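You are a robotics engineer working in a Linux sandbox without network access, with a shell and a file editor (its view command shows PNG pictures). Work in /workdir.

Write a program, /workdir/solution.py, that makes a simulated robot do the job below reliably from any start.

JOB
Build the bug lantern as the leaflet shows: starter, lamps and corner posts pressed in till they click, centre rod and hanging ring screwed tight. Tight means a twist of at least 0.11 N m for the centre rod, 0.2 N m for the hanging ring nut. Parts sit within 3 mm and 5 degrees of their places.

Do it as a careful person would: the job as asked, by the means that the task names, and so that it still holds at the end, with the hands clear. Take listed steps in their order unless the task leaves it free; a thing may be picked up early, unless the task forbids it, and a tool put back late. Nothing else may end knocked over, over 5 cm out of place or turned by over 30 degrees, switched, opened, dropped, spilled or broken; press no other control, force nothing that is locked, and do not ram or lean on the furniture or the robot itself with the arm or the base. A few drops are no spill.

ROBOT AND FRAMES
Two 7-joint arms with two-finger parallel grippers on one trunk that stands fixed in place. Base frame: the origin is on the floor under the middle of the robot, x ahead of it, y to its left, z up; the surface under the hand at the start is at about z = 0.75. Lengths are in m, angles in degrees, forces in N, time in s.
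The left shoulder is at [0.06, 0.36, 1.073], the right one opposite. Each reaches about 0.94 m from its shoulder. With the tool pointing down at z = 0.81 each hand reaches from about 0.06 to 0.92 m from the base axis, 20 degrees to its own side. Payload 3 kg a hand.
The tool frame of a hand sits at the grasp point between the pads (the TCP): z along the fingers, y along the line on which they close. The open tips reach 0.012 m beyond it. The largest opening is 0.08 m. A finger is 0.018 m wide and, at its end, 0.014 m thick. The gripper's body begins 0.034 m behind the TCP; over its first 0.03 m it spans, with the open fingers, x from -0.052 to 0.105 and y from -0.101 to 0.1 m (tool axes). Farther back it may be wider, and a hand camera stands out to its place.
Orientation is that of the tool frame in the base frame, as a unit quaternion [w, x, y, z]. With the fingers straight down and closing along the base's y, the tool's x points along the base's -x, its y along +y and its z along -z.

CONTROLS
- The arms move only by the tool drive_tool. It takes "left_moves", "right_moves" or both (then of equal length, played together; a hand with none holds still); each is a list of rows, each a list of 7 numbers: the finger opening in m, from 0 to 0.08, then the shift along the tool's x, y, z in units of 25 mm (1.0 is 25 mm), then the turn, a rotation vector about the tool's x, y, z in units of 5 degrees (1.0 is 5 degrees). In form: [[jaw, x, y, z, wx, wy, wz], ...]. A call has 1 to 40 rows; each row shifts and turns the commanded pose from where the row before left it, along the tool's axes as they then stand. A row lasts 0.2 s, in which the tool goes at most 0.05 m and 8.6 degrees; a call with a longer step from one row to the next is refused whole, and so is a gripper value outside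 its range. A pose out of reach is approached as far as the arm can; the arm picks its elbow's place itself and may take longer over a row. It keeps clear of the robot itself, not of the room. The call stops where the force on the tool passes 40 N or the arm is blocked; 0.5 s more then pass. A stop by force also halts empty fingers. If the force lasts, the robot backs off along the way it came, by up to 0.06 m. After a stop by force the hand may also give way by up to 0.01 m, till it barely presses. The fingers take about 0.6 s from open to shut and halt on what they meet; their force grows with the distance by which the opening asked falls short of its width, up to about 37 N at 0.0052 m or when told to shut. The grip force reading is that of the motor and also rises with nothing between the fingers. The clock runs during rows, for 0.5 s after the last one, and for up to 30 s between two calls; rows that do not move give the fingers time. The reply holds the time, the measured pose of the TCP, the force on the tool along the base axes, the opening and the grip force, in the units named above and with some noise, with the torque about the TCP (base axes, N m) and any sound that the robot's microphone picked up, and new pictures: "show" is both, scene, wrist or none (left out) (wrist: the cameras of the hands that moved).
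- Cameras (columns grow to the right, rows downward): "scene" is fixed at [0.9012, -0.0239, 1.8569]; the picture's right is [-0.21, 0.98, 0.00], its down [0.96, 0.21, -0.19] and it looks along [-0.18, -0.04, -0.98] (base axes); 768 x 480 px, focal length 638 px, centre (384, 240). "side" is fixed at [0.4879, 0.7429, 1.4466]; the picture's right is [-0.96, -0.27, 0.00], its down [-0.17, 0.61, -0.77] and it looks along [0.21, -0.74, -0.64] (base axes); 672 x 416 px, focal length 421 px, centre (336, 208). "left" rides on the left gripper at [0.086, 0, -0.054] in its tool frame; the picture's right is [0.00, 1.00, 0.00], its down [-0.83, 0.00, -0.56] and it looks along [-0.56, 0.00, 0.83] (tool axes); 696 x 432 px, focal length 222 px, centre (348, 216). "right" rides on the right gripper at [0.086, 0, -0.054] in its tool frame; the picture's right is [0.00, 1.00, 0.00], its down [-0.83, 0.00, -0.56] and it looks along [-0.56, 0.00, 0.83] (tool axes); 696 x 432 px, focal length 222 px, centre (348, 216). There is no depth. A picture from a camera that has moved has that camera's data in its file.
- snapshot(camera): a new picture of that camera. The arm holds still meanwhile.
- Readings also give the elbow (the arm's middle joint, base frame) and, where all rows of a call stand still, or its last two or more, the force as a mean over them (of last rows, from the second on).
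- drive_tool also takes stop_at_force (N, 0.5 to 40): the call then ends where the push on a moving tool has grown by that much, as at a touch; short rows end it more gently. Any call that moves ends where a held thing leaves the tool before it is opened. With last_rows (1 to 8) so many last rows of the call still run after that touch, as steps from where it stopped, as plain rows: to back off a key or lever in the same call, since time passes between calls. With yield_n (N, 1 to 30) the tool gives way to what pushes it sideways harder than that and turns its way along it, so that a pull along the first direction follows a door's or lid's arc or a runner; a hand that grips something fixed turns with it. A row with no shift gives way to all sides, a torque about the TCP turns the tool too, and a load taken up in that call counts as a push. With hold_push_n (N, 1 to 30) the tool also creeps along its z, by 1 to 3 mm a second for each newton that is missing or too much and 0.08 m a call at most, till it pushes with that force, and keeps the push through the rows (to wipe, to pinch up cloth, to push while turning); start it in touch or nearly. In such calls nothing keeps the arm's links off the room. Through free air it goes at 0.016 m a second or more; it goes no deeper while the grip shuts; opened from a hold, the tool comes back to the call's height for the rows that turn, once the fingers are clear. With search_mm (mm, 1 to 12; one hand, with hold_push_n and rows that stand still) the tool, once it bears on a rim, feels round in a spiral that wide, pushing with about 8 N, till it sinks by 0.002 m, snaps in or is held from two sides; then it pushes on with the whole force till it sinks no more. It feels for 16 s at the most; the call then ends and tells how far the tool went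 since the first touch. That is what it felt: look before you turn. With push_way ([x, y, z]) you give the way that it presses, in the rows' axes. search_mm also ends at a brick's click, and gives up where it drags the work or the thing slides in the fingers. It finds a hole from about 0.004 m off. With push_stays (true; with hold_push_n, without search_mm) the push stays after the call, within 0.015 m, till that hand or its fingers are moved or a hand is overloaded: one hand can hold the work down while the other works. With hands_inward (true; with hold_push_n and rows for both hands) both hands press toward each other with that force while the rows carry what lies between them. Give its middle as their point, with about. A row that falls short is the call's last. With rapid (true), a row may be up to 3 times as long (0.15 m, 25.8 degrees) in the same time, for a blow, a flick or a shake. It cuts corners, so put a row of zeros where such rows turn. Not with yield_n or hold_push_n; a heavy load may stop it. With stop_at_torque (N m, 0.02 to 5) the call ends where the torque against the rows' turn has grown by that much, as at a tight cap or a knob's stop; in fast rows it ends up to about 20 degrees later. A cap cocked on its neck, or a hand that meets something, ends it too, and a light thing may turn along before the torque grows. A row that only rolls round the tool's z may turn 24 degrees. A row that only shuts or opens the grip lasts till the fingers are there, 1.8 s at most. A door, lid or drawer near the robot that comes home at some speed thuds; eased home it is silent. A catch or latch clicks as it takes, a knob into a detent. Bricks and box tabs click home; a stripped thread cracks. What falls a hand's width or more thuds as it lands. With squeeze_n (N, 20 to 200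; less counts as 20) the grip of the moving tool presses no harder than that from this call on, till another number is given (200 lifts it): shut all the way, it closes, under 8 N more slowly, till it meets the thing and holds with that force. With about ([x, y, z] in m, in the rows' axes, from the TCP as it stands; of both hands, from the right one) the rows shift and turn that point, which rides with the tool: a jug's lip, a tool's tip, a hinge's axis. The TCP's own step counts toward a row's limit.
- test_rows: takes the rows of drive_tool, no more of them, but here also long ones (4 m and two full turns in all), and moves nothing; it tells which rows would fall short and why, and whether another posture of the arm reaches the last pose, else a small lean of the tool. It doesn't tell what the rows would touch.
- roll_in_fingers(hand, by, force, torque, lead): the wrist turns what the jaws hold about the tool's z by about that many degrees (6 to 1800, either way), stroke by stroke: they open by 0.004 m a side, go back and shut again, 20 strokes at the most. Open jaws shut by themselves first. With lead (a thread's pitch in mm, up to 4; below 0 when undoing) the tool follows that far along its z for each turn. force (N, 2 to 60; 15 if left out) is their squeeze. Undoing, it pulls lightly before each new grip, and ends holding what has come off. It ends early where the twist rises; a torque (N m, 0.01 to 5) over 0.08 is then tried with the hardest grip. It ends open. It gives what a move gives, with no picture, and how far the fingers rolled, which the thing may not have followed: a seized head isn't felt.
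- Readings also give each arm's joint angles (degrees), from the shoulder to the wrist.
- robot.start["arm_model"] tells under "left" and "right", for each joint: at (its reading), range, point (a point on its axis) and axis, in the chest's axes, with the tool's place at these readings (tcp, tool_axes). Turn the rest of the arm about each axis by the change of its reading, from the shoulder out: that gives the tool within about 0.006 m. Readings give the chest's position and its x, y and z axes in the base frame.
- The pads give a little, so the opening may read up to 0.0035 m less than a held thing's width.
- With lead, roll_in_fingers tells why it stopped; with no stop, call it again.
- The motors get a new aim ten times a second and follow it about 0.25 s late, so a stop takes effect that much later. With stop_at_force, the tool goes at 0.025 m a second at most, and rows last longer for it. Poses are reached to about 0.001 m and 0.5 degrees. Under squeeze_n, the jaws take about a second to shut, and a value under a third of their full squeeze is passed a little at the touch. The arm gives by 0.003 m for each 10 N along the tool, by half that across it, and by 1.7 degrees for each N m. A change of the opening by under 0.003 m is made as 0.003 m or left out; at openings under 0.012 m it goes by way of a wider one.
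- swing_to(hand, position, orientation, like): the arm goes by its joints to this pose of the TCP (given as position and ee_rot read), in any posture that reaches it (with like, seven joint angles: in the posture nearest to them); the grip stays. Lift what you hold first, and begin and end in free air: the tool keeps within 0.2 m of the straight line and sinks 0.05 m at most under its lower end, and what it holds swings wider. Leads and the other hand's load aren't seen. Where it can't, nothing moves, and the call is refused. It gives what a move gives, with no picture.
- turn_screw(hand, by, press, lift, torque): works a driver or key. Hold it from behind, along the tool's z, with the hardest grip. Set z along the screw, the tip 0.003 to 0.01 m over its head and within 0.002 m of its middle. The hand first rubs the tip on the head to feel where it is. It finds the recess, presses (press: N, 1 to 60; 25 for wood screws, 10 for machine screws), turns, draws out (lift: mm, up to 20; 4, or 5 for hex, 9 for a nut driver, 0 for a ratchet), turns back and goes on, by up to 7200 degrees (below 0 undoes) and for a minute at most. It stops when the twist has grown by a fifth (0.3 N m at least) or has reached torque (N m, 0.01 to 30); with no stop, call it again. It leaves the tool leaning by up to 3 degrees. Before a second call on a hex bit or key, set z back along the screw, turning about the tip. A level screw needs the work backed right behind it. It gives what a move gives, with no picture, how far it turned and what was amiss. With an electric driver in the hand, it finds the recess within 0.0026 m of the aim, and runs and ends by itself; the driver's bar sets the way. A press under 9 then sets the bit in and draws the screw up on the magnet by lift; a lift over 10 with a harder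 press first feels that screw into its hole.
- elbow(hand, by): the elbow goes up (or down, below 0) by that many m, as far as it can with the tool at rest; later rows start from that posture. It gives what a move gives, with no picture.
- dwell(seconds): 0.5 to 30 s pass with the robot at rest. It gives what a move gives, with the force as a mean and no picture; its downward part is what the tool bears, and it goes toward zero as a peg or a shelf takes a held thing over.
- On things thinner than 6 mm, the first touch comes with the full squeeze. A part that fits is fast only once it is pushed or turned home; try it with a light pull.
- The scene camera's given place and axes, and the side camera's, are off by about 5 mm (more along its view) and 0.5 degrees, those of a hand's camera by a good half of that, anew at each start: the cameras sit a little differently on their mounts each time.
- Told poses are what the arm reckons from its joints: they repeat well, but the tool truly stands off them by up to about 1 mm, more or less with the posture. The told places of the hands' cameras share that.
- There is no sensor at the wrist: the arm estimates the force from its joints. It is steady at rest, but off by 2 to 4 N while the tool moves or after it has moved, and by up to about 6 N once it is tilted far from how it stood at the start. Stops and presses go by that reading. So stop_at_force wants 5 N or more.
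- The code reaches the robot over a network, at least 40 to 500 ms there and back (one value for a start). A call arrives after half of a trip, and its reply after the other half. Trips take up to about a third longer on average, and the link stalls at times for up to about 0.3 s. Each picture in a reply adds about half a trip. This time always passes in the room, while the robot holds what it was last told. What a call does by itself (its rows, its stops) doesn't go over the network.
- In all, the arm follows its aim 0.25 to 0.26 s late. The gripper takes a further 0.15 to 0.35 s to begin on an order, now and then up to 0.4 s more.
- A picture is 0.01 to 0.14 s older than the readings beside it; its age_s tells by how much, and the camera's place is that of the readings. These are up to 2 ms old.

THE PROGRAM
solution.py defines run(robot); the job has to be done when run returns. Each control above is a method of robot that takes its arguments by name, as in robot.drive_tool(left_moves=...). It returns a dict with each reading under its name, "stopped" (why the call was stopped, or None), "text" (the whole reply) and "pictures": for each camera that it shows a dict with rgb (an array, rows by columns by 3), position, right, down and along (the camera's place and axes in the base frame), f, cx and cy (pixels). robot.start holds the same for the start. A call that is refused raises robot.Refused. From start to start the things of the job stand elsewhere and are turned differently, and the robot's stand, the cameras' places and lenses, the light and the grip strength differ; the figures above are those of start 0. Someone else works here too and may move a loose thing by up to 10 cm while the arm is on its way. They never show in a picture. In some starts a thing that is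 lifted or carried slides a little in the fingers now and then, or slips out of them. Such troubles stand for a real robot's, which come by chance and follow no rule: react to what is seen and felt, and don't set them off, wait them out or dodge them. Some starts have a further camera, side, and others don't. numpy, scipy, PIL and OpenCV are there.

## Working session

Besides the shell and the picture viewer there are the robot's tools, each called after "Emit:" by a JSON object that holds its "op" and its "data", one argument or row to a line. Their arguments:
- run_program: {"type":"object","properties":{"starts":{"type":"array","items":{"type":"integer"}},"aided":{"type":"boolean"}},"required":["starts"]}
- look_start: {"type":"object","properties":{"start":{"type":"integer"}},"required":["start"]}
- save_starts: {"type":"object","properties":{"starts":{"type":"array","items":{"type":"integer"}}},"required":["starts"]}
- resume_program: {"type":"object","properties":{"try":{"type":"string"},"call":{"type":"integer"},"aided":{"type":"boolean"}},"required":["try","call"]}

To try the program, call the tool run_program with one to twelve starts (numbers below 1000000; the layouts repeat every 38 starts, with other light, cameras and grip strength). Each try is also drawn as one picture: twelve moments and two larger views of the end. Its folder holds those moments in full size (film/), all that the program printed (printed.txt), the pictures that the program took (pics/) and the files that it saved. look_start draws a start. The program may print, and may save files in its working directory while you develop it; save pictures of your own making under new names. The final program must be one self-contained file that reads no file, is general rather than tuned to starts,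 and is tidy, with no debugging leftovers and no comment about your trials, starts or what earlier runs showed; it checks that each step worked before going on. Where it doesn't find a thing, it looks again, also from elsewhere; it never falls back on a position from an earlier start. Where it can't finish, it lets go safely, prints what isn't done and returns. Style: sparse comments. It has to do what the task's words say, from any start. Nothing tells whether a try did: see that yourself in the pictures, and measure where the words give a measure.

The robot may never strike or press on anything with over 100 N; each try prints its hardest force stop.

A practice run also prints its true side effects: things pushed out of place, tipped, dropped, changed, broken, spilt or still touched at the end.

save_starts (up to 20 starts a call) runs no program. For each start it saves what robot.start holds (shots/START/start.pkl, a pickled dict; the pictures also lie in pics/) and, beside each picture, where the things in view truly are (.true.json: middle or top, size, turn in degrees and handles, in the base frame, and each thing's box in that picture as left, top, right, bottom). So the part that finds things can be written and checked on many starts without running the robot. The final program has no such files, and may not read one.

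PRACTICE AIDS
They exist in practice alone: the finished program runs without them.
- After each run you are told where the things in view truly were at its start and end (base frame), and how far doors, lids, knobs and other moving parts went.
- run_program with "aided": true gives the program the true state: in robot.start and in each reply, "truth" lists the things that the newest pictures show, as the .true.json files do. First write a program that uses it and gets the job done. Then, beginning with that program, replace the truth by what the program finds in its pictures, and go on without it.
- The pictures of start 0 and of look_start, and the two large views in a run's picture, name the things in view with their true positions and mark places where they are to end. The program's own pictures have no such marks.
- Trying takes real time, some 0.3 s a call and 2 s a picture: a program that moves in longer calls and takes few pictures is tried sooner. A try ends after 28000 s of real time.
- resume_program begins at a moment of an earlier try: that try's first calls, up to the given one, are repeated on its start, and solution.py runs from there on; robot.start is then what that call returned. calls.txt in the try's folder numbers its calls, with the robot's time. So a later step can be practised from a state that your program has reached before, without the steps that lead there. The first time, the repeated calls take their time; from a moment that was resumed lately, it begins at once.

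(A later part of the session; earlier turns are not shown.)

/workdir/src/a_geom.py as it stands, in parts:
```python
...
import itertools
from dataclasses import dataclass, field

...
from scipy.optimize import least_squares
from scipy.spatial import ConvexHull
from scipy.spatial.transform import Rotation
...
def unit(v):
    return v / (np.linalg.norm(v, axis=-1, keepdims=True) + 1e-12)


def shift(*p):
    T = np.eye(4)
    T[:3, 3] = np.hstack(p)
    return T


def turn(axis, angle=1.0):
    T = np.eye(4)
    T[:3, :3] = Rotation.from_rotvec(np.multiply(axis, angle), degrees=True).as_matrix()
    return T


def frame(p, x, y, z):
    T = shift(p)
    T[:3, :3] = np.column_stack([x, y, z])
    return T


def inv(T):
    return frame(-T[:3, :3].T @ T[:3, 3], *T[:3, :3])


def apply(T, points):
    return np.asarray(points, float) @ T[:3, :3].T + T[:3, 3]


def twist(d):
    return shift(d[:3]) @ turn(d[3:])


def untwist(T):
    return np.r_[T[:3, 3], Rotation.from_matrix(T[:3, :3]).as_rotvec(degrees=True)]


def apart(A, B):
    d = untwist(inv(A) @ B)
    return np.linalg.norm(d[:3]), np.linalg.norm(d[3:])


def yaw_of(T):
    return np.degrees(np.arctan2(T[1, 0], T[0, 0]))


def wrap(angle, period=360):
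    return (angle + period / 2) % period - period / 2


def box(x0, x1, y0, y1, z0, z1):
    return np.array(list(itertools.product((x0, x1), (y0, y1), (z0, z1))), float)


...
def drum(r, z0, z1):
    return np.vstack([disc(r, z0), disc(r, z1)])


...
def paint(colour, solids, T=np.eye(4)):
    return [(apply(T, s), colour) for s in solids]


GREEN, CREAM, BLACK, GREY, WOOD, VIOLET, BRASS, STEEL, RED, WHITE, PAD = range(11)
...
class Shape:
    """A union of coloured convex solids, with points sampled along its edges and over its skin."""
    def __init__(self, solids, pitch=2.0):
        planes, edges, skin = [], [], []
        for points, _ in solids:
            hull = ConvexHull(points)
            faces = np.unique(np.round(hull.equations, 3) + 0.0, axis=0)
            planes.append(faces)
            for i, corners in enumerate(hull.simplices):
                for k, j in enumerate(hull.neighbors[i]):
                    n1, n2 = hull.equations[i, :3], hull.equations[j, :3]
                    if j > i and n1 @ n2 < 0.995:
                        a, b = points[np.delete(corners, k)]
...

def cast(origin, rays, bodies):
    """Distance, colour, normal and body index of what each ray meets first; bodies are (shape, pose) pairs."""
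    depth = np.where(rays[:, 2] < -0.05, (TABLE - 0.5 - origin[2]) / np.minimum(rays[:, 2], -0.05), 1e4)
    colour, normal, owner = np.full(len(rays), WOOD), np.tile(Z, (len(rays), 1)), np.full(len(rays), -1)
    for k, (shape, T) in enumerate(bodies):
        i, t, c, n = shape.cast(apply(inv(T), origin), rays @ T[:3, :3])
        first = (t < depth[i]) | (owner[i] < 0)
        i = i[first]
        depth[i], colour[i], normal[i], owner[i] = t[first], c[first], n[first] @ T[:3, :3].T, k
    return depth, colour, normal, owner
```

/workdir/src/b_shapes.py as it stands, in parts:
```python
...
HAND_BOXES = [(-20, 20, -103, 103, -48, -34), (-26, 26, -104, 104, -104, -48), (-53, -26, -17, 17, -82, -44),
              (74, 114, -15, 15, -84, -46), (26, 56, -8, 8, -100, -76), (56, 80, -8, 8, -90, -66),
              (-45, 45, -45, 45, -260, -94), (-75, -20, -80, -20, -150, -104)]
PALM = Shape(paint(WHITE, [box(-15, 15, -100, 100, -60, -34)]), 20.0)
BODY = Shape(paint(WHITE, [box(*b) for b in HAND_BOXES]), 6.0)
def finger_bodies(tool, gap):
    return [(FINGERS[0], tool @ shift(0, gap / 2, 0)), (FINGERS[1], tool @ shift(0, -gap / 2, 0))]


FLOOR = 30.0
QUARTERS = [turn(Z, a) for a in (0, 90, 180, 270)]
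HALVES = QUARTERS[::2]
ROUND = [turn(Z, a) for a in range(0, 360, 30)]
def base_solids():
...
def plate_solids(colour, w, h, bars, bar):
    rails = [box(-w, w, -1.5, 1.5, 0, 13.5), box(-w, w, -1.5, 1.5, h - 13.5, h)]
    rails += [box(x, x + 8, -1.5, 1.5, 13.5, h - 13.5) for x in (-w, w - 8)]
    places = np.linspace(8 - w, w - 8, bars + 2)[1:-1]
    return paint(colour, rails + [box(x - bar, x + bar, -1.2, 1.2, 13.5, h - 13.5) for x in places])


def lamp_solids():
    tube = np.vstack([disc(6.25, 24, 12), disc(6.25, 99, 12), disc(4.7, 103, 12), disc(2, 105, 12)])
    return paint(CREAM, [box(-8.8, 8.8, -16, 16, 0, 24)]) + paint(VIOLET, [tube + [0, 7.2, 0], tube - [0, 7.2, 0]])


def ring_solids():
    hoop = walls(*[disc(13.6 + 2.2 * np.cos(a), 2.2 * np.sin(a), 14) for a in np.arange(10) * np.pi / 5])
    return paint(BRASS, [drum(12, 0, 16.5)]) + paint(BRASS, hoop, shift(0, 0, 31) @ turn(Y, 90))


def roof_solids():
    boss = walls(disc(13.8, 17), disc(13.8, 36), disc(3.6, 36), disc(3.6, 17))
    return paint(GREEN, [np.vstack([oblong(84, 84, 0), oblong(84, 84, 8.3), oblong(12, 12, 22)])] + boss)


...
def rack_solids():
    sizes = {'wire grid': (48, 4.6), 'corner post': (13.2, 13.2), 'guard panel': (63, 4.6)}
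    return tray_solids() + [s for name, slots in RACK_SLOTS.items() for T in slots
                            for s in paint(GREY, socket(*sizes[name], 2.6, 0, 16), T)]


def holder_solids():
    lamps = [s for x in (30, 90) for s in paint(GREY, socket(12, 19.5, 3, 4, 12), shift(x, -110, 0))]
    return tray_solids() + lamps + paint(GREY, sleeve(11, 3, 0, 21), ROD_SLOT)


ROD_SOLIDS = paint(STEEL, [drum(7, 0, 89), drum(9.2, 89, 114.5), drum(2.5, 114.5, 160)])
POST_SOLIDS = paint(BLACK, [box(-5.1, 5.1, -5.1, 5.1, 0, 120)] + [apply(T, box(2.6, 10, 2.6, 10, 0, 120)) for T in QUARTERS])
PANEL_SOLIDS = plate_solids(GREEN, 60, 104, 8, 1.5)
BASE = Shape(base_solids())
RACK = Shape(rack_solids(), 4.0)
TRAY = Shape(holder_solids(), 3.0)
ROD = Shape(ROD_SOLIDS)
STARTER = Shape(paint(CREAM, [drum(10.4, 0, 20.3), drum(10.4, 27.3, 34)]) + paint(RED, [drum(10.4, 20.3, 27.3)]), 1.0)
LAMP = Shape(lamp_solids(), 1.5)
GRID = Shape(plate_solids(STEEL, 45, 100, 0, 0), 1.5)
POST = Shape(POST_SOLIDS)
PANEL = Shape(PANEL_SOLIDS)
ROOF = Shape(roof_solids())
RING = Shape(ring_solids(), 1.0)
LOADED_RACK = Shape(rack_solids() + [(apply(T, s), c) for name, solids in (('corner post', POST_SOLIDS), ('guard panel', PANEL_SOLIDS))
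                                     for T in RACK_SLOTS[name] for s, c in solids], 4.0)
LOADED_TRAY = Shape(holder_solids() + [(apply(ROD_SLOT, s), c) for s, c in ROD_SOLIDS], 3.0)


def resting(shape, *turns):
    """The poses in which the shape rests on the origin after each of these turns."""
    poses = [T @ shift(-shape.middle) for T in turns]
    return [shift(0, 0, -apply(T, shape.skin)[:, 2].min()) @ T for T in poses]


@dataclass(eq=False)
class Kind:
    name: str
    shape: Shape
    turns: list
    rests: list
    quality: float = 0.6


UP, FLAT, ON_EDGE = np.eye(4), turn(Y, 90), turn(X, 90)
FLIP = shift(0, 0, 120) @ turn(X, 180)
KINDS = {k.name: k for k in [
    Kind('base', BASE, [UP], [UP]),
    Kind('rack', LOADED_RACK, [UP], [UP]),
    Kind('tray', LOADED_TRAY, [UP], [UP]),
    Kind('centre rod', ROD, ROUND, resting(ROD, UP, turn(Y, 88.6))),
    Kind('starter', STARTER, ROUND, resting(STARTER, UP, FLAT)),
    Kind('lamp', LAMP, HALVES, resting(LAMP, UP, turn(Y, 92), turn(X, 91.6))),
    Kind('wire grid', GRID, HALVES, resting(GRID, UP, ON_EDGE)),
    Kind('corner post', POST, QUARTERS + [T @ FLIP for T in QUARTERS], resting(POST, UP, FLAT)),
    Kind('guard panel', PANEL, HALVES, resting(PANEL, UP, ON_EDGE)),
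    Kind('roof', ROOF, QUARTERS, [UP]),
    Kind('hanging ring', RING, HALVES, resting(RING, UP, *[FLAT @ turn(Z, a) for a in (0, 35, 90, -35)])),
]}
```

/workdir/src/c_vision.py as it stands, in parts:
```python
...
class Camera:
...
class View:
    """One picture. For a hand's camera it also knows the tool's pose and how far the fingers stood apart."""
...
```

```bash
cd /workdir; python3 - <<'E'
import re
s=open('src/a_geom.py').read()
s=s.replace("from scipy.spatial import ConvexHull","from scipy.spatial import ConvexHull, cKDTree")
s=s.replace("from dataclasses import dataclass, field","from dataclasses import dataclass, replace")
s=s.replace("""def yaw_of(T):""","""def above(T, height):
    return shift(0, 0, height) @ T


def spun(T, point, axis, angle):
    return shift(point) @ turn(axis, angle) @ shift(-np.asarray(point)) @ T


def angle_between(a, b):
    return np.degrees(np.arccos(np.clip(np.sum(a * b, -1), -1, 1)))


def yaw_of(T):""")
s=s.replace("""        planes, edges, skin = [], [], []
""","""        self.solids, self.pitch = solids, pitch
        planes, edges, skin = [], [], []
""")
s=s.replace("""def cast(origin, rays, bodies):""","""def joined(bodies):
    return Shape([(apply(T, s), c) for shape, T in bodies for s, c in shape.solids], bodies[0][0].pitch)


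def cast(origin, rays, bodies):""")
open('src/a_geom.py','w').write(s)
s=open('src/b_shapes.py').read()
a=s.index("ROD_SOLIDS =");b=s.index("def resting(")
s=s[:a]+'''BASE = Shape(base_solids())
RACK = Shape(rack_solids(), 4.0)
TRAY = Shape(holder_solids(), 3.0)
LEAFLET = Shape(paint(CREAM, [box(0, 2, -210, 210, 0, 297)], turn(Y, 29)), 4.0)
ROD = Shape(paint(STEEL, [drum(7, 0, 89), drum(9.2, 89, 114.5), drum(2.5, 114.5, 160)]))
STARTER = Shape(paint(CREAM, [drum(10.4, 0, 20.3), drum(10.4, 27.3, 34)]) + paint(RED, [drum(10.4, 20.3, 27.3)]), 1.0)
LAMP = Shape(lamp_solids(), 1.5)
GRID = Shape(plate_solids(STEEL, 45, 100, 0, 0), 1.5)
POST = Shape(paint(BLACK, [box(-5.1, 5.1, -5.1, 5.1, 0, 120)] + [apply(T, box(2.6, 10, 2.6, 10, 0, 120)) for T in QUARTERS]))
PANEL = Shape(plate_solids(GREEN, 60, 104, 8, 1.5))
ROOF = Shape(roof_solids())
RING = Shape(ring_solids(), 1.0)


'''+s[b:]
a=s.index("@dataclass(eq=False)\nclass Kind")
s=s[:a]+'''@dataclass(eq=False)
class Spot:
    """A place to grip a part: its x and z, the width there and the ways the jaws may lie round the part's axis."""
    x: float
    z: float
    width: float
    spins: list
    cost: float = 0.0


@dataclass(eq=False)
class Kind:
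    """turns leave it looking the same; seats are in the base's frame; depth is how far it goes in."""
    name: str
    shape: Shape
    turns: list
    rests: list
    spots: list = ()
    seats: list = ()
    depth: float = 0.0
    fastening: str = 'loose'
    quality: float = 0.6


UP, FLAT, ON_EDGE = np.eye(4), turn(Y, 90), turn(X, 90)
FLIP = shift(0, 0, 120) @ turn(X, 180)
CROSSWISE = QUARTERS[1::2]
KINDS = {k.name: k for k in [
    Kind('base', BASE, [UP], [UP]),
    Kind('rack', RACK, [UP], [UP]),
    Kind('tray', TRAY, [UP], [UP]),
    Kind('leaflet', LEAFLET, [UP], [UP]),
    Kind('centre rod', ROD, ROUND, resting(ROD, UP, turn(Y, 88.6)),
         [Spot(0, 134, 5, ROUND), Spot(0, 70, 14, ROUND, 1)], [shift(0, 0, 36)], 5, 'screw'),
    Kind('starter', STARTER, ROUND, resting(STARTER, UP, FLAT),
         [Spot(0, 27, 20.8, ROUND), Spot(0, 31, 20.8, ROUND, 0.7)], [shift(0, -48, FLOOR)], 11, 'press'),
    Kind('lamp', LAMP, HALVES, resting(LAMP, UP, turn(Y, 92), turn(X, 91.6)),
         [Spot(0, 12, 32, HALVES), Spot(0, 92, 12.5, CROSSWISE, 0.3), Spot(0, 12, 17.6, CROSSWISE, 0.3)]
         + [Spot(0, z, 27, HALVES) for z in (42, 67, 91)], [T @ shift(34, 0, FLOOR) for T in HALVES], 13, 'press'),
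    Kind('wire grid', GRID, HALVES, resting(GRID, UP, ON_EDGE),
         [Spot(x, z, 3, HALVES, abs(x) / 40 + (z - 96) / 6) for x in (0, 8, -8, 16, -16, 24, -24, 34, -34) for z in (96, 101)],
         [T @ shift(0, 28.5, FLOOR) for T in HALVES], 12),
    Kind('corner post', POST, QUARTERS + [T @ FLIP for T in QUARTERS], resting(POST, UP, FLAT),
         [Spot(0, z, 20, QUARTERS) for z in (104, 16)] + [Spot(0, 60, 20, QUARTERS, 1)],
         [T @ shift(66, 66, FLOOR) for T in QUARTERS], 15, 'press'),
    Kind('guard panel', PANEL, HALVES, resting(PANEL, UP, ON_EDGE),
         [Spot(x, 100, 3, HALVES, abs(x) / 40) for x in (0, 18, -18, 28, -28, 37, -37)],
         [T @ shift(0, 66, 44) for T in QUARTERS], 106),
    Kind('roof', ROOF, QUARTERS, [UP], [Spot(0, 36, 27.6, ROUND)], [shift(0, 0, 150)], 40),
    Kind('hanging ring', RING, HALVES, resting(RING, UP, *[FLAT @ turn(Z, a) for a in (0, 35, 90, -35)]),
         [Spot(0, 45, 4.4, CROSSWISE), Spot(0, 6, 24, ROUND)], [shift(0, 0, 190)], 0, 'screw'),
]}
'''
open('src/b_shapes.py','w').write(s)
E
cat > src/d_hand.py <<'E'


# ---------------------------------------------------------------- arms and hands

class Setback(Exception):
    """A step did not go as planned."""


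class Arm:
    """One arm's kinematics, for many postures at once."""

    def __init__(self, start, name):
        model = start['arm_model'][name]
        chest = frame(1000 * np.array(start['chest position']), *start['chest axes'])
        self.zero = np.array(model['at'], float)
        self.points = apply(chest, 1000 * np.array(model['point']))
        self.axes = unit(np.array(model['axis']) @ chest[:3, :3].T)
        self.tool = chest @ frame(1000 * np.array(model['tcp']), *model['tool_axes'])
        self.low, self.high = (np.array(model['range']) + [9, -9]).T
        self.low[3] = 34

    def forward(self, joints):
        """The tool's pose, and a point and the direction of each joint's axis."""
        R, t, points, axes = np.tile(np.eye(3), (len(joints), 1, 1)), np.zeros((len(joints), 3)), [], []
        for p, a, angle in zip(self.points, self.axes, np.radians(joints - self.zero).T[:, :, None, None]):
            points.append(R @ p + t)
            axes.append(R @ a)
            K = np.cross(np.eye(3), a)
            R = R @ (np.eye(3) + np.sin(angle) * K + (1 - np.cos(angle)) * K @ K)
            t = points[-1] - R @ p
        T = np.tile(np.eye(4), (len(joints), 1, 1))
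        T[:, :3, :3], T[:, :3, 3] = R, t
        return T @ self.tool, np.stack(points, 1), np.stack(axes, 1)

    def guess(self, goals):
        reach = goals[:, :3, 3] - 200 * goals[:, :3, 2] - self.points[0]
        joints = np.tile([0.0, 30, 0, 80, 0, 70, 0], (len(goals), 1))
        joints[:, 0] = np.degrees(np.arctan2(reach[:, 1], reach[:, 0])) * np.sign(self.axes[0, 2])
        T, _, axes = self.forward(joints)
        rest = Rotation.from_matrix(goals[:, :3, :3] @ T[:, :3, :3].transpose(0, 2, 1)).as_quat()
        roll = 2 * np.degrees(np.arctan2((rest[:, :3] * axes[:, 6]).sum(1), rest[:, 3]))
        middle = (self.low[6] + self.high[6]) / 2
        joints[:, 6] = np.clip(middle + wrap(roll - middle), self.low[6], self.high[6])
        return joints

    def solve(self, goals, joints=None):
        """Joint angles for the goals, and by how much the tool then misses each."""
        joints = self.guess(goals) if joints is None else np.tile(joints, (len(goals), 1))
        for _ in range(30):
            T, points, axes = self.forward(joints)
            swing = Rotation.from_matrix(goals[:, :3, :3] @ T[:, :3, :3].transpose(0, 2, 1)).as_rotvec()
            error = np.hstack([goals[:, :3, 3] - T[:, :3, 3], 300 * swing])
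            J = np.concatenate([np.cross(axes, T[:, None, :3, 3] - points), 300 * axes], 2)
            for _ in range(2):
                step = np.degrees(J @ np.linalg.solve(J.transpose(0, 2, 1) @ J + 100 * np.eye(6), error[..., None]))[..., 0]
                J = J * ~((joints <= self.low) & (step < 0) | (joints >= self.high) & (step > 0))[..., None]
            step /= np.maximum(1, abs(step).max(1, keepdims=True) / 15)
            joints = np.clip(joints + step, self.low, self.high)
        return joints, np.linalg.norm(error, axis=1)

    def knuckles(self, joints):
        """Middles of balls of radius LINK that cover the wrist and the forearm."""
        T, points, axes = self.forward(joints)
        wrist, back = points[:, 5], unit(points[:, 3] - points[:, 5])
        balls = [wrist + d * back + s * axes[:, 5] for d in (0, 90, 180, 280) for s in (-40, 40)]
        return np.stack(balls + [(wrist + T[:, :3, 3] - 207 * T[:, :3, 2]) / 2], 1)


class Hand:
    def __init__(self, robot, name):
        self.robot, self.name, self.side = robot, name, 1 if name == 'left' else -1
        self.arm, self.camera, self.part, self.jaw = Arm(robot.start, name), Camera(), None, 80.0
        self.read(robot.start)

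    def read(self, reply):
        w, x, y, z = reply[self.name + '_ee_rot']
        self.pose = frame(1000 * np.array(reply[self.name + '_position']), *Rotation.from_quat([x, y, z, w]).as_matrix().T)
        self.joints = np.array(reply[self.name + '_joint angles'])
        self.gap = 1000 * reply[self.name + '_finger_gap']
        self.force = np.array(reply[self.name + '_wrist_force'])
        self.torque = np.array(reply[self.name + '_torque'])
        self.stopped, self.heard = reply['stopped'] or '', str(reply.get('heard') or '')

    def rows(self, poses, stride=45.0):
        rows, here = [], self.pose
        for goal in poses:
            d = untwist(inv(here) @ goal)
            count = int(max(np.linalg.norm(d[:3]) / stride, np.linalg.norm(d[3:]) / 8.2)) + 1
            rows += [np.r_[d[:3] @ turn(d[3:], k / count)[:3, :3], d[3:]] / count for k in range(count)]
            here = goal
        return rows

    def scaled(self, rows):
        return {self.name + '_moves': [[self.jaw / 1000, *map(float, row[:3] / 25), *map(float, row[3:] / 5)] for row in rows]}

    def drive(self, rows, still=0, **options):
        """Plays the rows. Returns whether a stop that was asked for ended them."""
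        rows = list(rows) + [np.zeros(6)] * still
        for first in range(0, len(rows), 40):
            self.read(self.robot.drive_tool(**self.scaled(rows[first:first + 40]), **options))
            if 'left the tool' in self.stopped or (self.stopped and not options):
                raise Setback(f'the {self.name} hand {self.stopped}')
            if self.stopped:
                return True
        return False

    def move(self, *poses, stride=45.0, still=0, **options):
        return self.drive(self.rows(poses, stride), still, **options)

    def falls_short(self, poses):
        rows = self.rows(poses)
        return len(rows) <= 40 and bool(self.robot.test_rows(**self.scaled(rows)).get(self.name + ' hand would fall short'))

    def open(self, width):
        self.jaw = float(min(width, 80))
        self.drive([], 1)

    def look(self):
        return View(self.robot.snapshot(camera=self.name)['pictures'][self.name], self.camera, self.gap)
E
grep -rh "fall short" runs/*/printed.txt runs/*/log.txt | head -5 | cut -c1-600
```

```text
{'stopped': None, 'text': 'left hand would fall short: row 1 (row 1: the arm is stretched; short by 0.187 m and 0.0 degrees; no clear posture reaches the last pose from here)', 'left hand would fall short': 'row 1 (row 1: the arm is stretched; short by 0.187 m and 0.0 degrees; no clear posture reaches the last pose from here)', 'truth': [{'name': 'bug lantern base', 'centre': [0.693, 0.056, 0.773], 'size': [0.164, 0.164, 0.046], 'yaw': -91.0, 'tilt': 0, 'foot_top_z': [0.75, 0.796]}, {'name': 'guard panel', 'centre': [0.668, 0.458, 0.806], 'size': [0.12, 0.003, 0.104], 'yaw': 0.0, 'tilt': 0, 'f
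```

```bash
cd /workdir; grep -rh -o "short.\{0,120\}" runs/00[3-9]*/*.txt | sed 's/[0-9]/N/g' | sort | uniq -c | sort -rn | head -12; grep -n "test_rows" -B3 -A6 runs/*/solution.py | head -70; grep -h -o "'heard[^}]*}" runs/009*/log.txt | sort | uniq -c
```

```text
      1 short: row N (row N: the arm is stretched; short by N.NNN m and N.N degrees; no clear posture reaches the last pose from here
      1 short': 'row N (row N: the arm is stretched; short by N.NNN m and N.N degrees; no clear posture reaches the last pose from he
runs/006_start3/solution.py-85-        b.last=robot.drive_tool(left_moves=[[0.08,0,0,0,0,0,0]]*3,show='wrist');b.rep(h,np.array(p),R)
runs/006_start3/solution.py-86-        c=b.last['pictures'][h];q,Q=b.pose(h);print(c['position'],Q.T@(c['position']-q))
runs/006_start3/solution.py-87-        print(b.last['text'])
runs/006_start3/solution.py:88:    print(robot.test_rows(left_moves=[[0.08,-12,0,0,0,0,0]]))
runs/006_start3/solution.py-89-    for g in (0.05,0.03,0.01,0.005,0.0):
runs/006_start3/solution.py-90-        b.last=robot.drive_tool(left_moves=[[g,0,0,0,0,0,0]],show='wrist');b.rep(h)
runs/006_start3/solution.py-91-    print(b.last['truth'][:2])
      1 'heard': 'snap'}
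```

```bash
cd /workdir; python3 - <<'E'
s=open('src/d_hand.py').read()
s=s.replace("""        return len(rows) <= 40 and bool(self.robot.test_rows(**self.scaled(rows)).get(self.name + ' hand would fall short'))
""","""        return len(rows) <= 40 and 'short by' in self.robot.test_rows(**self.scaled(rows))['text']
""")
s=s.replace("""    def look(self):
        return View(self.robot.snapshot(camera=self.name)['pictures'][self.name], self.camera, self.gap)
""","""    def look(self):
        view = View(self.robot.snapshot(camera=self.name)['pictures'][self.name], self.camera, self.gap)
        self.pose = view.tool
        return view

    def bodies(self):
        return [(BODY, self.pose)] + finger_bodies(self.pose, self.gap)
""")
open('src/d_hand.py','w').write(s)
s=open('src/b_shapes.py').read()
s=s.replace("Kind('base', BASE, [UP], [UP]),","Kind('base', BASE, [UP], [UP], [Spot(x, 45, 67, HALVES) for x in (28, -28)]),")
s=s.replace("[shift(0, 0, 190)], 0, 'screw'),","[shift(0, 0, 190) @ T for T in ROUND[:6]], 0, 'screw'),")
s=s.replace("""PALM = Shape(""","""FINGER_BOXES = [(-9, 9, 0, 14.6, -5.5, 11), (-9.5, 9.5, 8, 20.5, -14, -5.5), (-9.5, 9.5, 11, 26.2, -34, -14)]
LINK = 62.0
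PALM = Shape(""")
open('src/b_shapes.py','w').write(s)
E
cat > src/e_plan.py <<'E'


# ---------------------------------------------------------------- planning

HANDOVER_COST = 7.0
STROKE = 180.0
DOWN = turn(Y, 180)


@dataclass(eq=False)
class Thing:
    """Its place is in the frame of its holder (a hand or another thing) if it has one; None while it is lost."""
    kind: Kind
    place: np.ndarray = None
    holder: object = None
    done: bool = False

    @property
    def pose(self):
        return self.place if self.holder is None else self.holder.pose @ self.place

    def put(self, pose, holder=None):
        self.holder, self.place = holder, pose if holder is None else inv(holder.pose) @ pose


@dataclass(eq=False)
class Grip:
    """tool is the tool's pose in the part's frame; skew is how far the closing jaws will turn the part."""
    tool: np.ndarray
    spot: Spot
    cost: float
    skew: float = 0.0

    @property
    def opening(self):
        skew = np.radians(abs(self.skew))
        return min(80.0, self.spot.width / np.cos(skew) + 18 * np.tan(skew) + 12)


@dataclass(eq=False)
class Placing:
    """seat is the part's pose in the base's frame; the hand lets go when the part is `early` mm above it."""
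    seat: np.ndarray
    early: float
    cost: float


@functools.cache
def hand_volume(gap):
    fingers = np.array(FINGER_BOXES) + [0, 0, gap / 2, gap / 2, 0, 0]
    mirrored = fingers[:, [0, 1, 3, 2, 4, 5]] * [1, 1, -1, -1, 1, 1]
    boxes = np.vstack([fingers, mirrored, np.array(HAND_BOXES) + [-2, 2] * 3])
    return boxes[:, ::2].astype(np.float32), boxes[:, 1::2].astype(np.float32), np.vstack([box(*b) for b in boxes])


def room(points, tool, gap, most=12.0):
    """How far the hand at this pose stays from the points, up to `most`."""
    low, high, _ = hand_volume(round(gap))
    p = (points - tool[:3, 3].astype(np.float32)) @ tool[:3, :3].astype(np.float32)
    p = p[(p[:, 2] < high[:, 2].max() + most) & (abs(p[:, 0]) < 116 + most) & (abs(p[:, 1]) < 106 + most)][:, None]
    return float(np.maximum(low - p, p - high).max(2).min(initial=most))


def headroom(tool, gap):
    return apply(tool, hand_volume(round(gap))[2])[:, 2].min() - TABLE


def skin_of(bodies):
    return np.vstack([apply(T, shape.skin) for shape, T in bodies]).astype(np.float32)


def pointing(target, way, lean):
    """A pose at the target whose camera and wrist lie toward the horizontal direction `way`."""
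    return shift(target) @ turn(Z, np.degrees(np.arctan2(way[1], way[0]))) @ turn(Y, lean) @ turn(X, 180)


def all_grips(kind, pose=UP):
    level = np.cross(Z, pose[:3, 2]) @ pose[:3, :3]
    levelled = turn(Z, np.degrees(np.arctan2(level[1], level[0])) if np.linalg.norm(level) > 0.3 else 0)
    leans = [turn(Y, lean) @ turn(X, 180) for lean in range(-180, 180, 15)]
    return [Grip(shift(spot.x, 0, spot.z) @ (levelled if spot.spins is ROUND else UP) @ spin @ lean, spot, spot.cost)
            for spot in kind.spots for spin in spot.spins for lean in leans]


class Planner:
    def __init__(self, hands, things):
        self.hands, self.things, self.base = hands, things, things[0]
        self.failed = []

    def other(self, hand):
        return self.hands[hand is self.hands[0]]

    def bodies(self, *without):
        return [(t.kind.shape, t.pose) for t in self.things
                if t.place is not None and t not in without and t.holder not in without]

    def strain(self, hand, tools, gaps, points, stroke=0.0):
        """How awkward each pose is for the hand, coming down from above; infinite where it cannot be done."""
        costs = np.full(len(tools), np.inf)
        leans = angle_between(tools[:, :3, 2], -Z)
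        rest = np.flatnonzero(leans < 55)
        if not len(rest):
            return costs
        rest, back = rest, np.unique(np.c_[tools[rest].reshape(-1, 16), gaps[rest]].round(2) + 0.0, axis=0, return_inverse=True)
        (rows, back), tree = back, cKDTree(points)
        poses = tools[rest][np.unique(back.ravel(), return_index=True)[1]]
        joints, miss = hand.arm.solve(poses)
        end = joints[:, 6] + hand.side * -stroke
        miss[(end < hand.arm.low[6]) | (end > hand.arm.high[6])] = np.inf
        balls = hand.arm.knuckles(joints)
        links = np.minimum(tree.query(balls, distance_upper_bound=LINK + 20)[0], balls[..., 2] - TABLE).min(1) - LINK
        near = points[np.linalg.norm(points[:, :2] - poses[:, :2, 3].mean(0), axis=1) < 380]
        found = np.full(len(poses), np.inf)
        for i in np.flatnonzero((miss < 1) & (links > 0)):
            free = min(headroom(poses[i], rows[i, 16]) + 4, room(near, poses[i], rows[i, 16]))
            for height in (14, 40):
                free = min(free, room(near, above(poses[i], height), rows[i, 16])) if free > 0.5 else free
            if free > 0.5 and headroom(poses[i], rows[i, 16]) > 1 and not any(
                    h is hand and sum(apart(T, poses[i])) < 10 for h, T in self.failed):
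                margin = np.minimum(joints[i] - hand.arm.low, hand.arm.high - joints[i])
                found[i] = (6 / (free + 0.5) + 3 / (links[i] / 4 + 1) + max(0, 22 - margin[3]) / 7
                            + np.maximum(0, 15 - np.delete(margin, 3)).sum() / 8 + abs(joints[i, 6] - hand.joints[6]) / 500)
        costs[rest] = found[back.ravel()] + leans[rest] / 30
        return costs

    def picks(self, hand, part, skews=(0,)):
        """The grips with which the hand can take the part from where it rests, easiest first."""
        pose, grips = part.pose, []
        floor = apply(pose, part.kind.shape.skin)[:, 2].min() - TABLE
        for grip in all_grips(part.kind, pose):
            tool = pose @ grip.tool
            if tool[2, 2] < -0.6 and abs(tool[2, 1]) < 0.14:
                finger = apply(tool, hand_volume(round(grip.opening))[2][:48])[:, 2].min() - TABLE
                lift = max(0, floor + 2.2 - finger)
                for extra, skew in itertools.product((0, 4) if finger < floor + 8 else (0,), skews):
                    if lift + extra < 14:
                        raised = spun(above(tool, lift + extra), tool[:3, 3], Z, skew)
                        grips.append(Grip(inv(pose) @ raised, grip.spot, grip.cost + extra / 3 + abs(skew) / 12, skew))
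        return self.ranked(hand, grips, part)

    def ranked(self, hand, grips, part):
        if not grips:
            return []
        costs = self.strain(hand, part.pose @ np.array([g.tool for g in grips]), np.array([g.opening for g in grips]),
                            skin_of(self.bodies()))
        return sorted((replace(g, cost=g.cost + c) for g, c in zip(grips, costs) if c < np.inf), key=lambda g: g.cost)

    def placings(self, hand, part, grips, seats=None):
        """For each grip, the easiest way to set the part into a free seat, or None."""
        kind, base = part.kind, self.base.pose
        taken = [t.place[:3, 3] for t in self.things if t.done]
        seats = seats or [seat @ S for seat in kind.seats for S in kind.turns
                          if all(np.linalg.norm(seat[:3, 3] - p) > 12 for p in taken)]
        ways = list(itertools.product(seats, (0, 7, 14) if kind.name == 'wire grid' else (0,)))
        tools = np.array([above(base @ seat, early) for seat, early in ways]) @ np.array([g.tool for g in grips])[:, None]
        gaps = np.repeat([g.spot.width + 10 for g in grips], len(ways))
        if kind.fastening == 'screw':
            tools[[g.spot is not kind.spots[0] or g.tool[2, 2] > -0.975 for g in grips]] = np.eye(4)
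        costs = self.strain(hand, tools.reshape(-1, 4, 4), gaps, skin_of(self.bodies(part)),
                            STROKE * (kind.fastening == 'screw')).reshape(len(grips), -1)
        costs += [early / 5 + (base[0, 3] + 70 - (base @ seat)[0, 3]) / 100 for seat, early in ways]
        return [Placing(*ways[row.argmin()], row.min()) if row.min() < np.inf else None for row in costs]

    def takings(self, hand, part):
        """The grips with which the hand could take the part from the other hand, costed by what follows."""
        own = part.kind.shape.skin.astype(np.float32)
        grips = [g for g in all_grips(part.kind) if room(own, g.tool, g.opening) > 2.5]
        return sorted((replace(g, cost=g.cost + (p.cost if p else 2 * HANDOVER_COST))
                       for g, p in zip(grips, self.placings(hand, part, grips))), key=lambda g: g.cost)

    @staticmethod
    def partners(held, takings):
        """Those takings that keep the two hands apart, easiest first."""
        giver = skin_of([(BODY, held.tool)] + finger_bodies(held.tool, held.opening))
        found = []
        for grip in takings:
            if found and grip.cost > min(g.cost for g in found) + 1:
                break
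            if angle_between(grip.tool[:3, 2], held.tool[:3, 2]) > 70:
                free = room(giver, grip.tool, grip.opening, 40)
                if free > 6 and room(giver, grip.tool @ shift(0, 0, -30), grip.opening) > 6:
                    found.append(replace(grip, cost=grip.cost + 60 / free))
        return sorted(found, key=lambda g: g.cost)

    def choose_pick(self, part):
        best, takings = (np.inf, None, None), functools.cache(self.takings)
        for skews in ((0,), (-45, -30, -15, 15, 30, 45)):
            for hand in self.hands:
                grips = self.picks(hand, part, skews)
                direct = self.placings(hand, part, grips) if grips and part.kind.seats and not skews[0] else [None] * len(grips)
                for grip, placing in zip(grips, direct):
                    onward = placing.cost if placing else 0.0 if part is self.base else np.inf
                    if grip.cost + HANDOVER_COST + 3 < best[0] and onward > HANDOVER_COST + 3:
                        partners = self.partners(grip, takings(self.other(hand), part))
                        onward = min(onward, HANDOVER_COST + partners[0].cost if partners else np.inf)
                    best = min(best, (grip.cost + onward, hand, grip), key=lambda b: b[0])
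            if best[1]:
                return best[1:]
        raise Setback(f'there is no way to take the {part.kind.name}')

    def meetings(self, giver, held):
        """Ways to pass the held part on, as the part's pose and the taker's grip, easiest first."""
        taker, found = self.other(giver), []
        points = skin_of(self.bodies(giver.part))
        for grip in self.partners(held, self.takings(taker, giver.part))[:6]:
            a, b = held.tool[:3, 2], grip.tool[:3, 2]
            across, ahead = unit(a - b) * taker.side, unit(a + b + 0.01 * held.tool[:3, 0])
            ahead = unit(ahead - across * (ahead @ across))
            own = frame((held.tool[:3, 3] + grip.tool[:3, 3]) / 2, ahead, across, np.cross(ahead, across))
            poses = np.array([shift(self.base.pose[0, 3], y, z) @ turn(Z, yaw) @ turn(X, roll) @ turn(Y, pitch) @ inv(own)
                              for y, z, yaw, roll, pitch in itertools.product(
                                  (-60, 60), (TABLE + 270, TABLE + 330), (-20, 0, 20), (-20, 0, 20), (10, 35, 60, 85))])
            costs, balls = np.full(len(poses), grip.cost), []
            for hand, g in ((giver, held), (taker, grip)):
                joints, miss = hand.arm.solve(poses @ g.tool)
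                margin = np.minimum(joints - hand.arm.low, hand.arm.high - joints)
                costs += np.where(miss < 1, np.maximum(0, 30 - margin).sum(1) / 10 + abs(joints[:, 4]) / 60, np.inf)
                balls.append(hand.arm.knuckles(joints))
            between = np.linalg.norm(balls[0][:, :, None] - balls[1][:, None], axis=3).min((1, 2))
            costs += np.where(between > 2 * LINK + 40, 600 / between + (poses[:, 2, 3] - TABLE) / 150, np.inf)
            for i in np.argsort(costs)[:6]:
                if costs[i] < np.inf and all(room(points, poses[i] @ g.tool, 40, 30) >= 30 for g in (held, grip)):
                    found.append((costs[i], poses[i], grip))
                    break
        return [f[1:] for f in sorted(found, key=lambda f: f[0])]

    def arm_room(self, hand, poses, joints):
        """How far the hand and its arm stay from the other hand and arm."""
        other = self.other(hand)
        points = skin_of(other.bodies() + ([(other.part.kind.shape, other.part.pose)] if other.part else []))[::4]
        mine, theirs = hand.arm.knuckles(joints).reshape(-1, 3), other.arm.knuckles(other.joints[None])[0]
        hand_to_arm = min(room(theirs.astype(np.float32), T, 80, 100 + LINK) for T in poses) - LINK
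        arm_to_arm = np.linalg.norm(mine[:, None] - theirs, axis=2).min() - 2 * LINK
        return min(hand_to_arm, arm_to_arm, cKDTree(points).query(mine)[0].min() - LINK,
                   *[room(points, T, 80, 100) for T in poses])

    def route(self, hand, goal, berth=35.0):
        """Poses that lead up, across and down to the goal, clear of everything; None if there are none."""
        points = skin_of(self.bodies(hand.part)) if self.base.place is not None else np.zeros((1, 3), np.float32)
        tree, load = cKDTree(points), apply(hand.part.place, hand.part.kind.shape.skin[::3]) if hand.part else np.zeros((1, 3))
        for level in max(hand.pose[2, 3], goal[2, 3]) + np.arange(0, 260, 25):
            a, b = (above(T, level - T[2, 3]) for T in (hand.pose, goal))
            first, last = hand.arm.solve(a[None], hand.joints), hand.arm.solve(b[None])
            steps = np.linspace(0, 1, 60)[:, None]
            joints = first[0] + steps * (last[0] - first[0])
            poses = hand.arm.forward(joints)[0]
            ends = [untwist(inv(P) @ T) * (miss < 8) for P, T, miss in ((poses[0], a, first[1]), (poses[-1], b, last[1]))]
            poses = np.array([P @ twist(ends[0] + s * (ends[1] - ends[0])) for P, s in zip(poses, steps)])
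            length = np.r_[0, np.cumsum([max(np.divide(apart(*pair), (44, 8))) for pair in zip(poses, poses[1:])])]
            keep = np.searchsorted(length, np.linspace(0, length[-1], int(1.25 * length[-1]) + 2) - 1e-9)
            poses, joints = poses[keep], joints[keep]
            if (tree.query(np.vstack([apply(T, load) for T in poses]), distance_upper_bound=30)[0].min() > 22
                    and tree.query(hand.arm.knuckles(joints), distance_upper_bound=LINK + 30)[0].min() > LINK + 15
                    and all(room(points, T, 80, 20) >= 20 for T in poses)):
                joints = np.vstack([joints, hand.arm.solve(goal[None], joints[-1])[0]])
                return [*poses, goal] if self.arm_room(hand, [*poses[1:], goal], joints[1:]) > berth else None
        return None
E
```

```text
(no output)
```

```bash
cd /workdir; ls runs/009_start3/pics | head -20; cat runs/009_start3/pics/$(ls runs/009_start3/pics | grep json | sed -n 12p) | head -c 600; df -h . | tail -1; free -g | head -2; cat runs/009_start3/printed.txt | head -20; python3 -V
```

```text
000_left.json
000_left.png
000_right.json
000_right.png
000_scene.json
000_scene.png
000_side.json
000_side.png
006_right.json
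006_right.png
009_right.json
009_right.png
012_right.json
012_right.png
016_right.json
016_right.png
017_left.json
017_left.png
020_right.json
020_right.png
{"position": [0.6792, 0.366, 0.9918], "right": [1.0, -0.0009, 0.0025], "down": [-0.0025, -0.5855, 0.8107], "along": [0.0007, -0.8107, -0.5855], "f": 222.4, "cx": 348.0, "cy": 216.0, "age_s": 0.045}/dev/vda        252G  1.9G   80G   3% /
               total        used        free      shared  buff/cache   available
Mem:               3           0           3           0           0           3
Python 3.13.15
```

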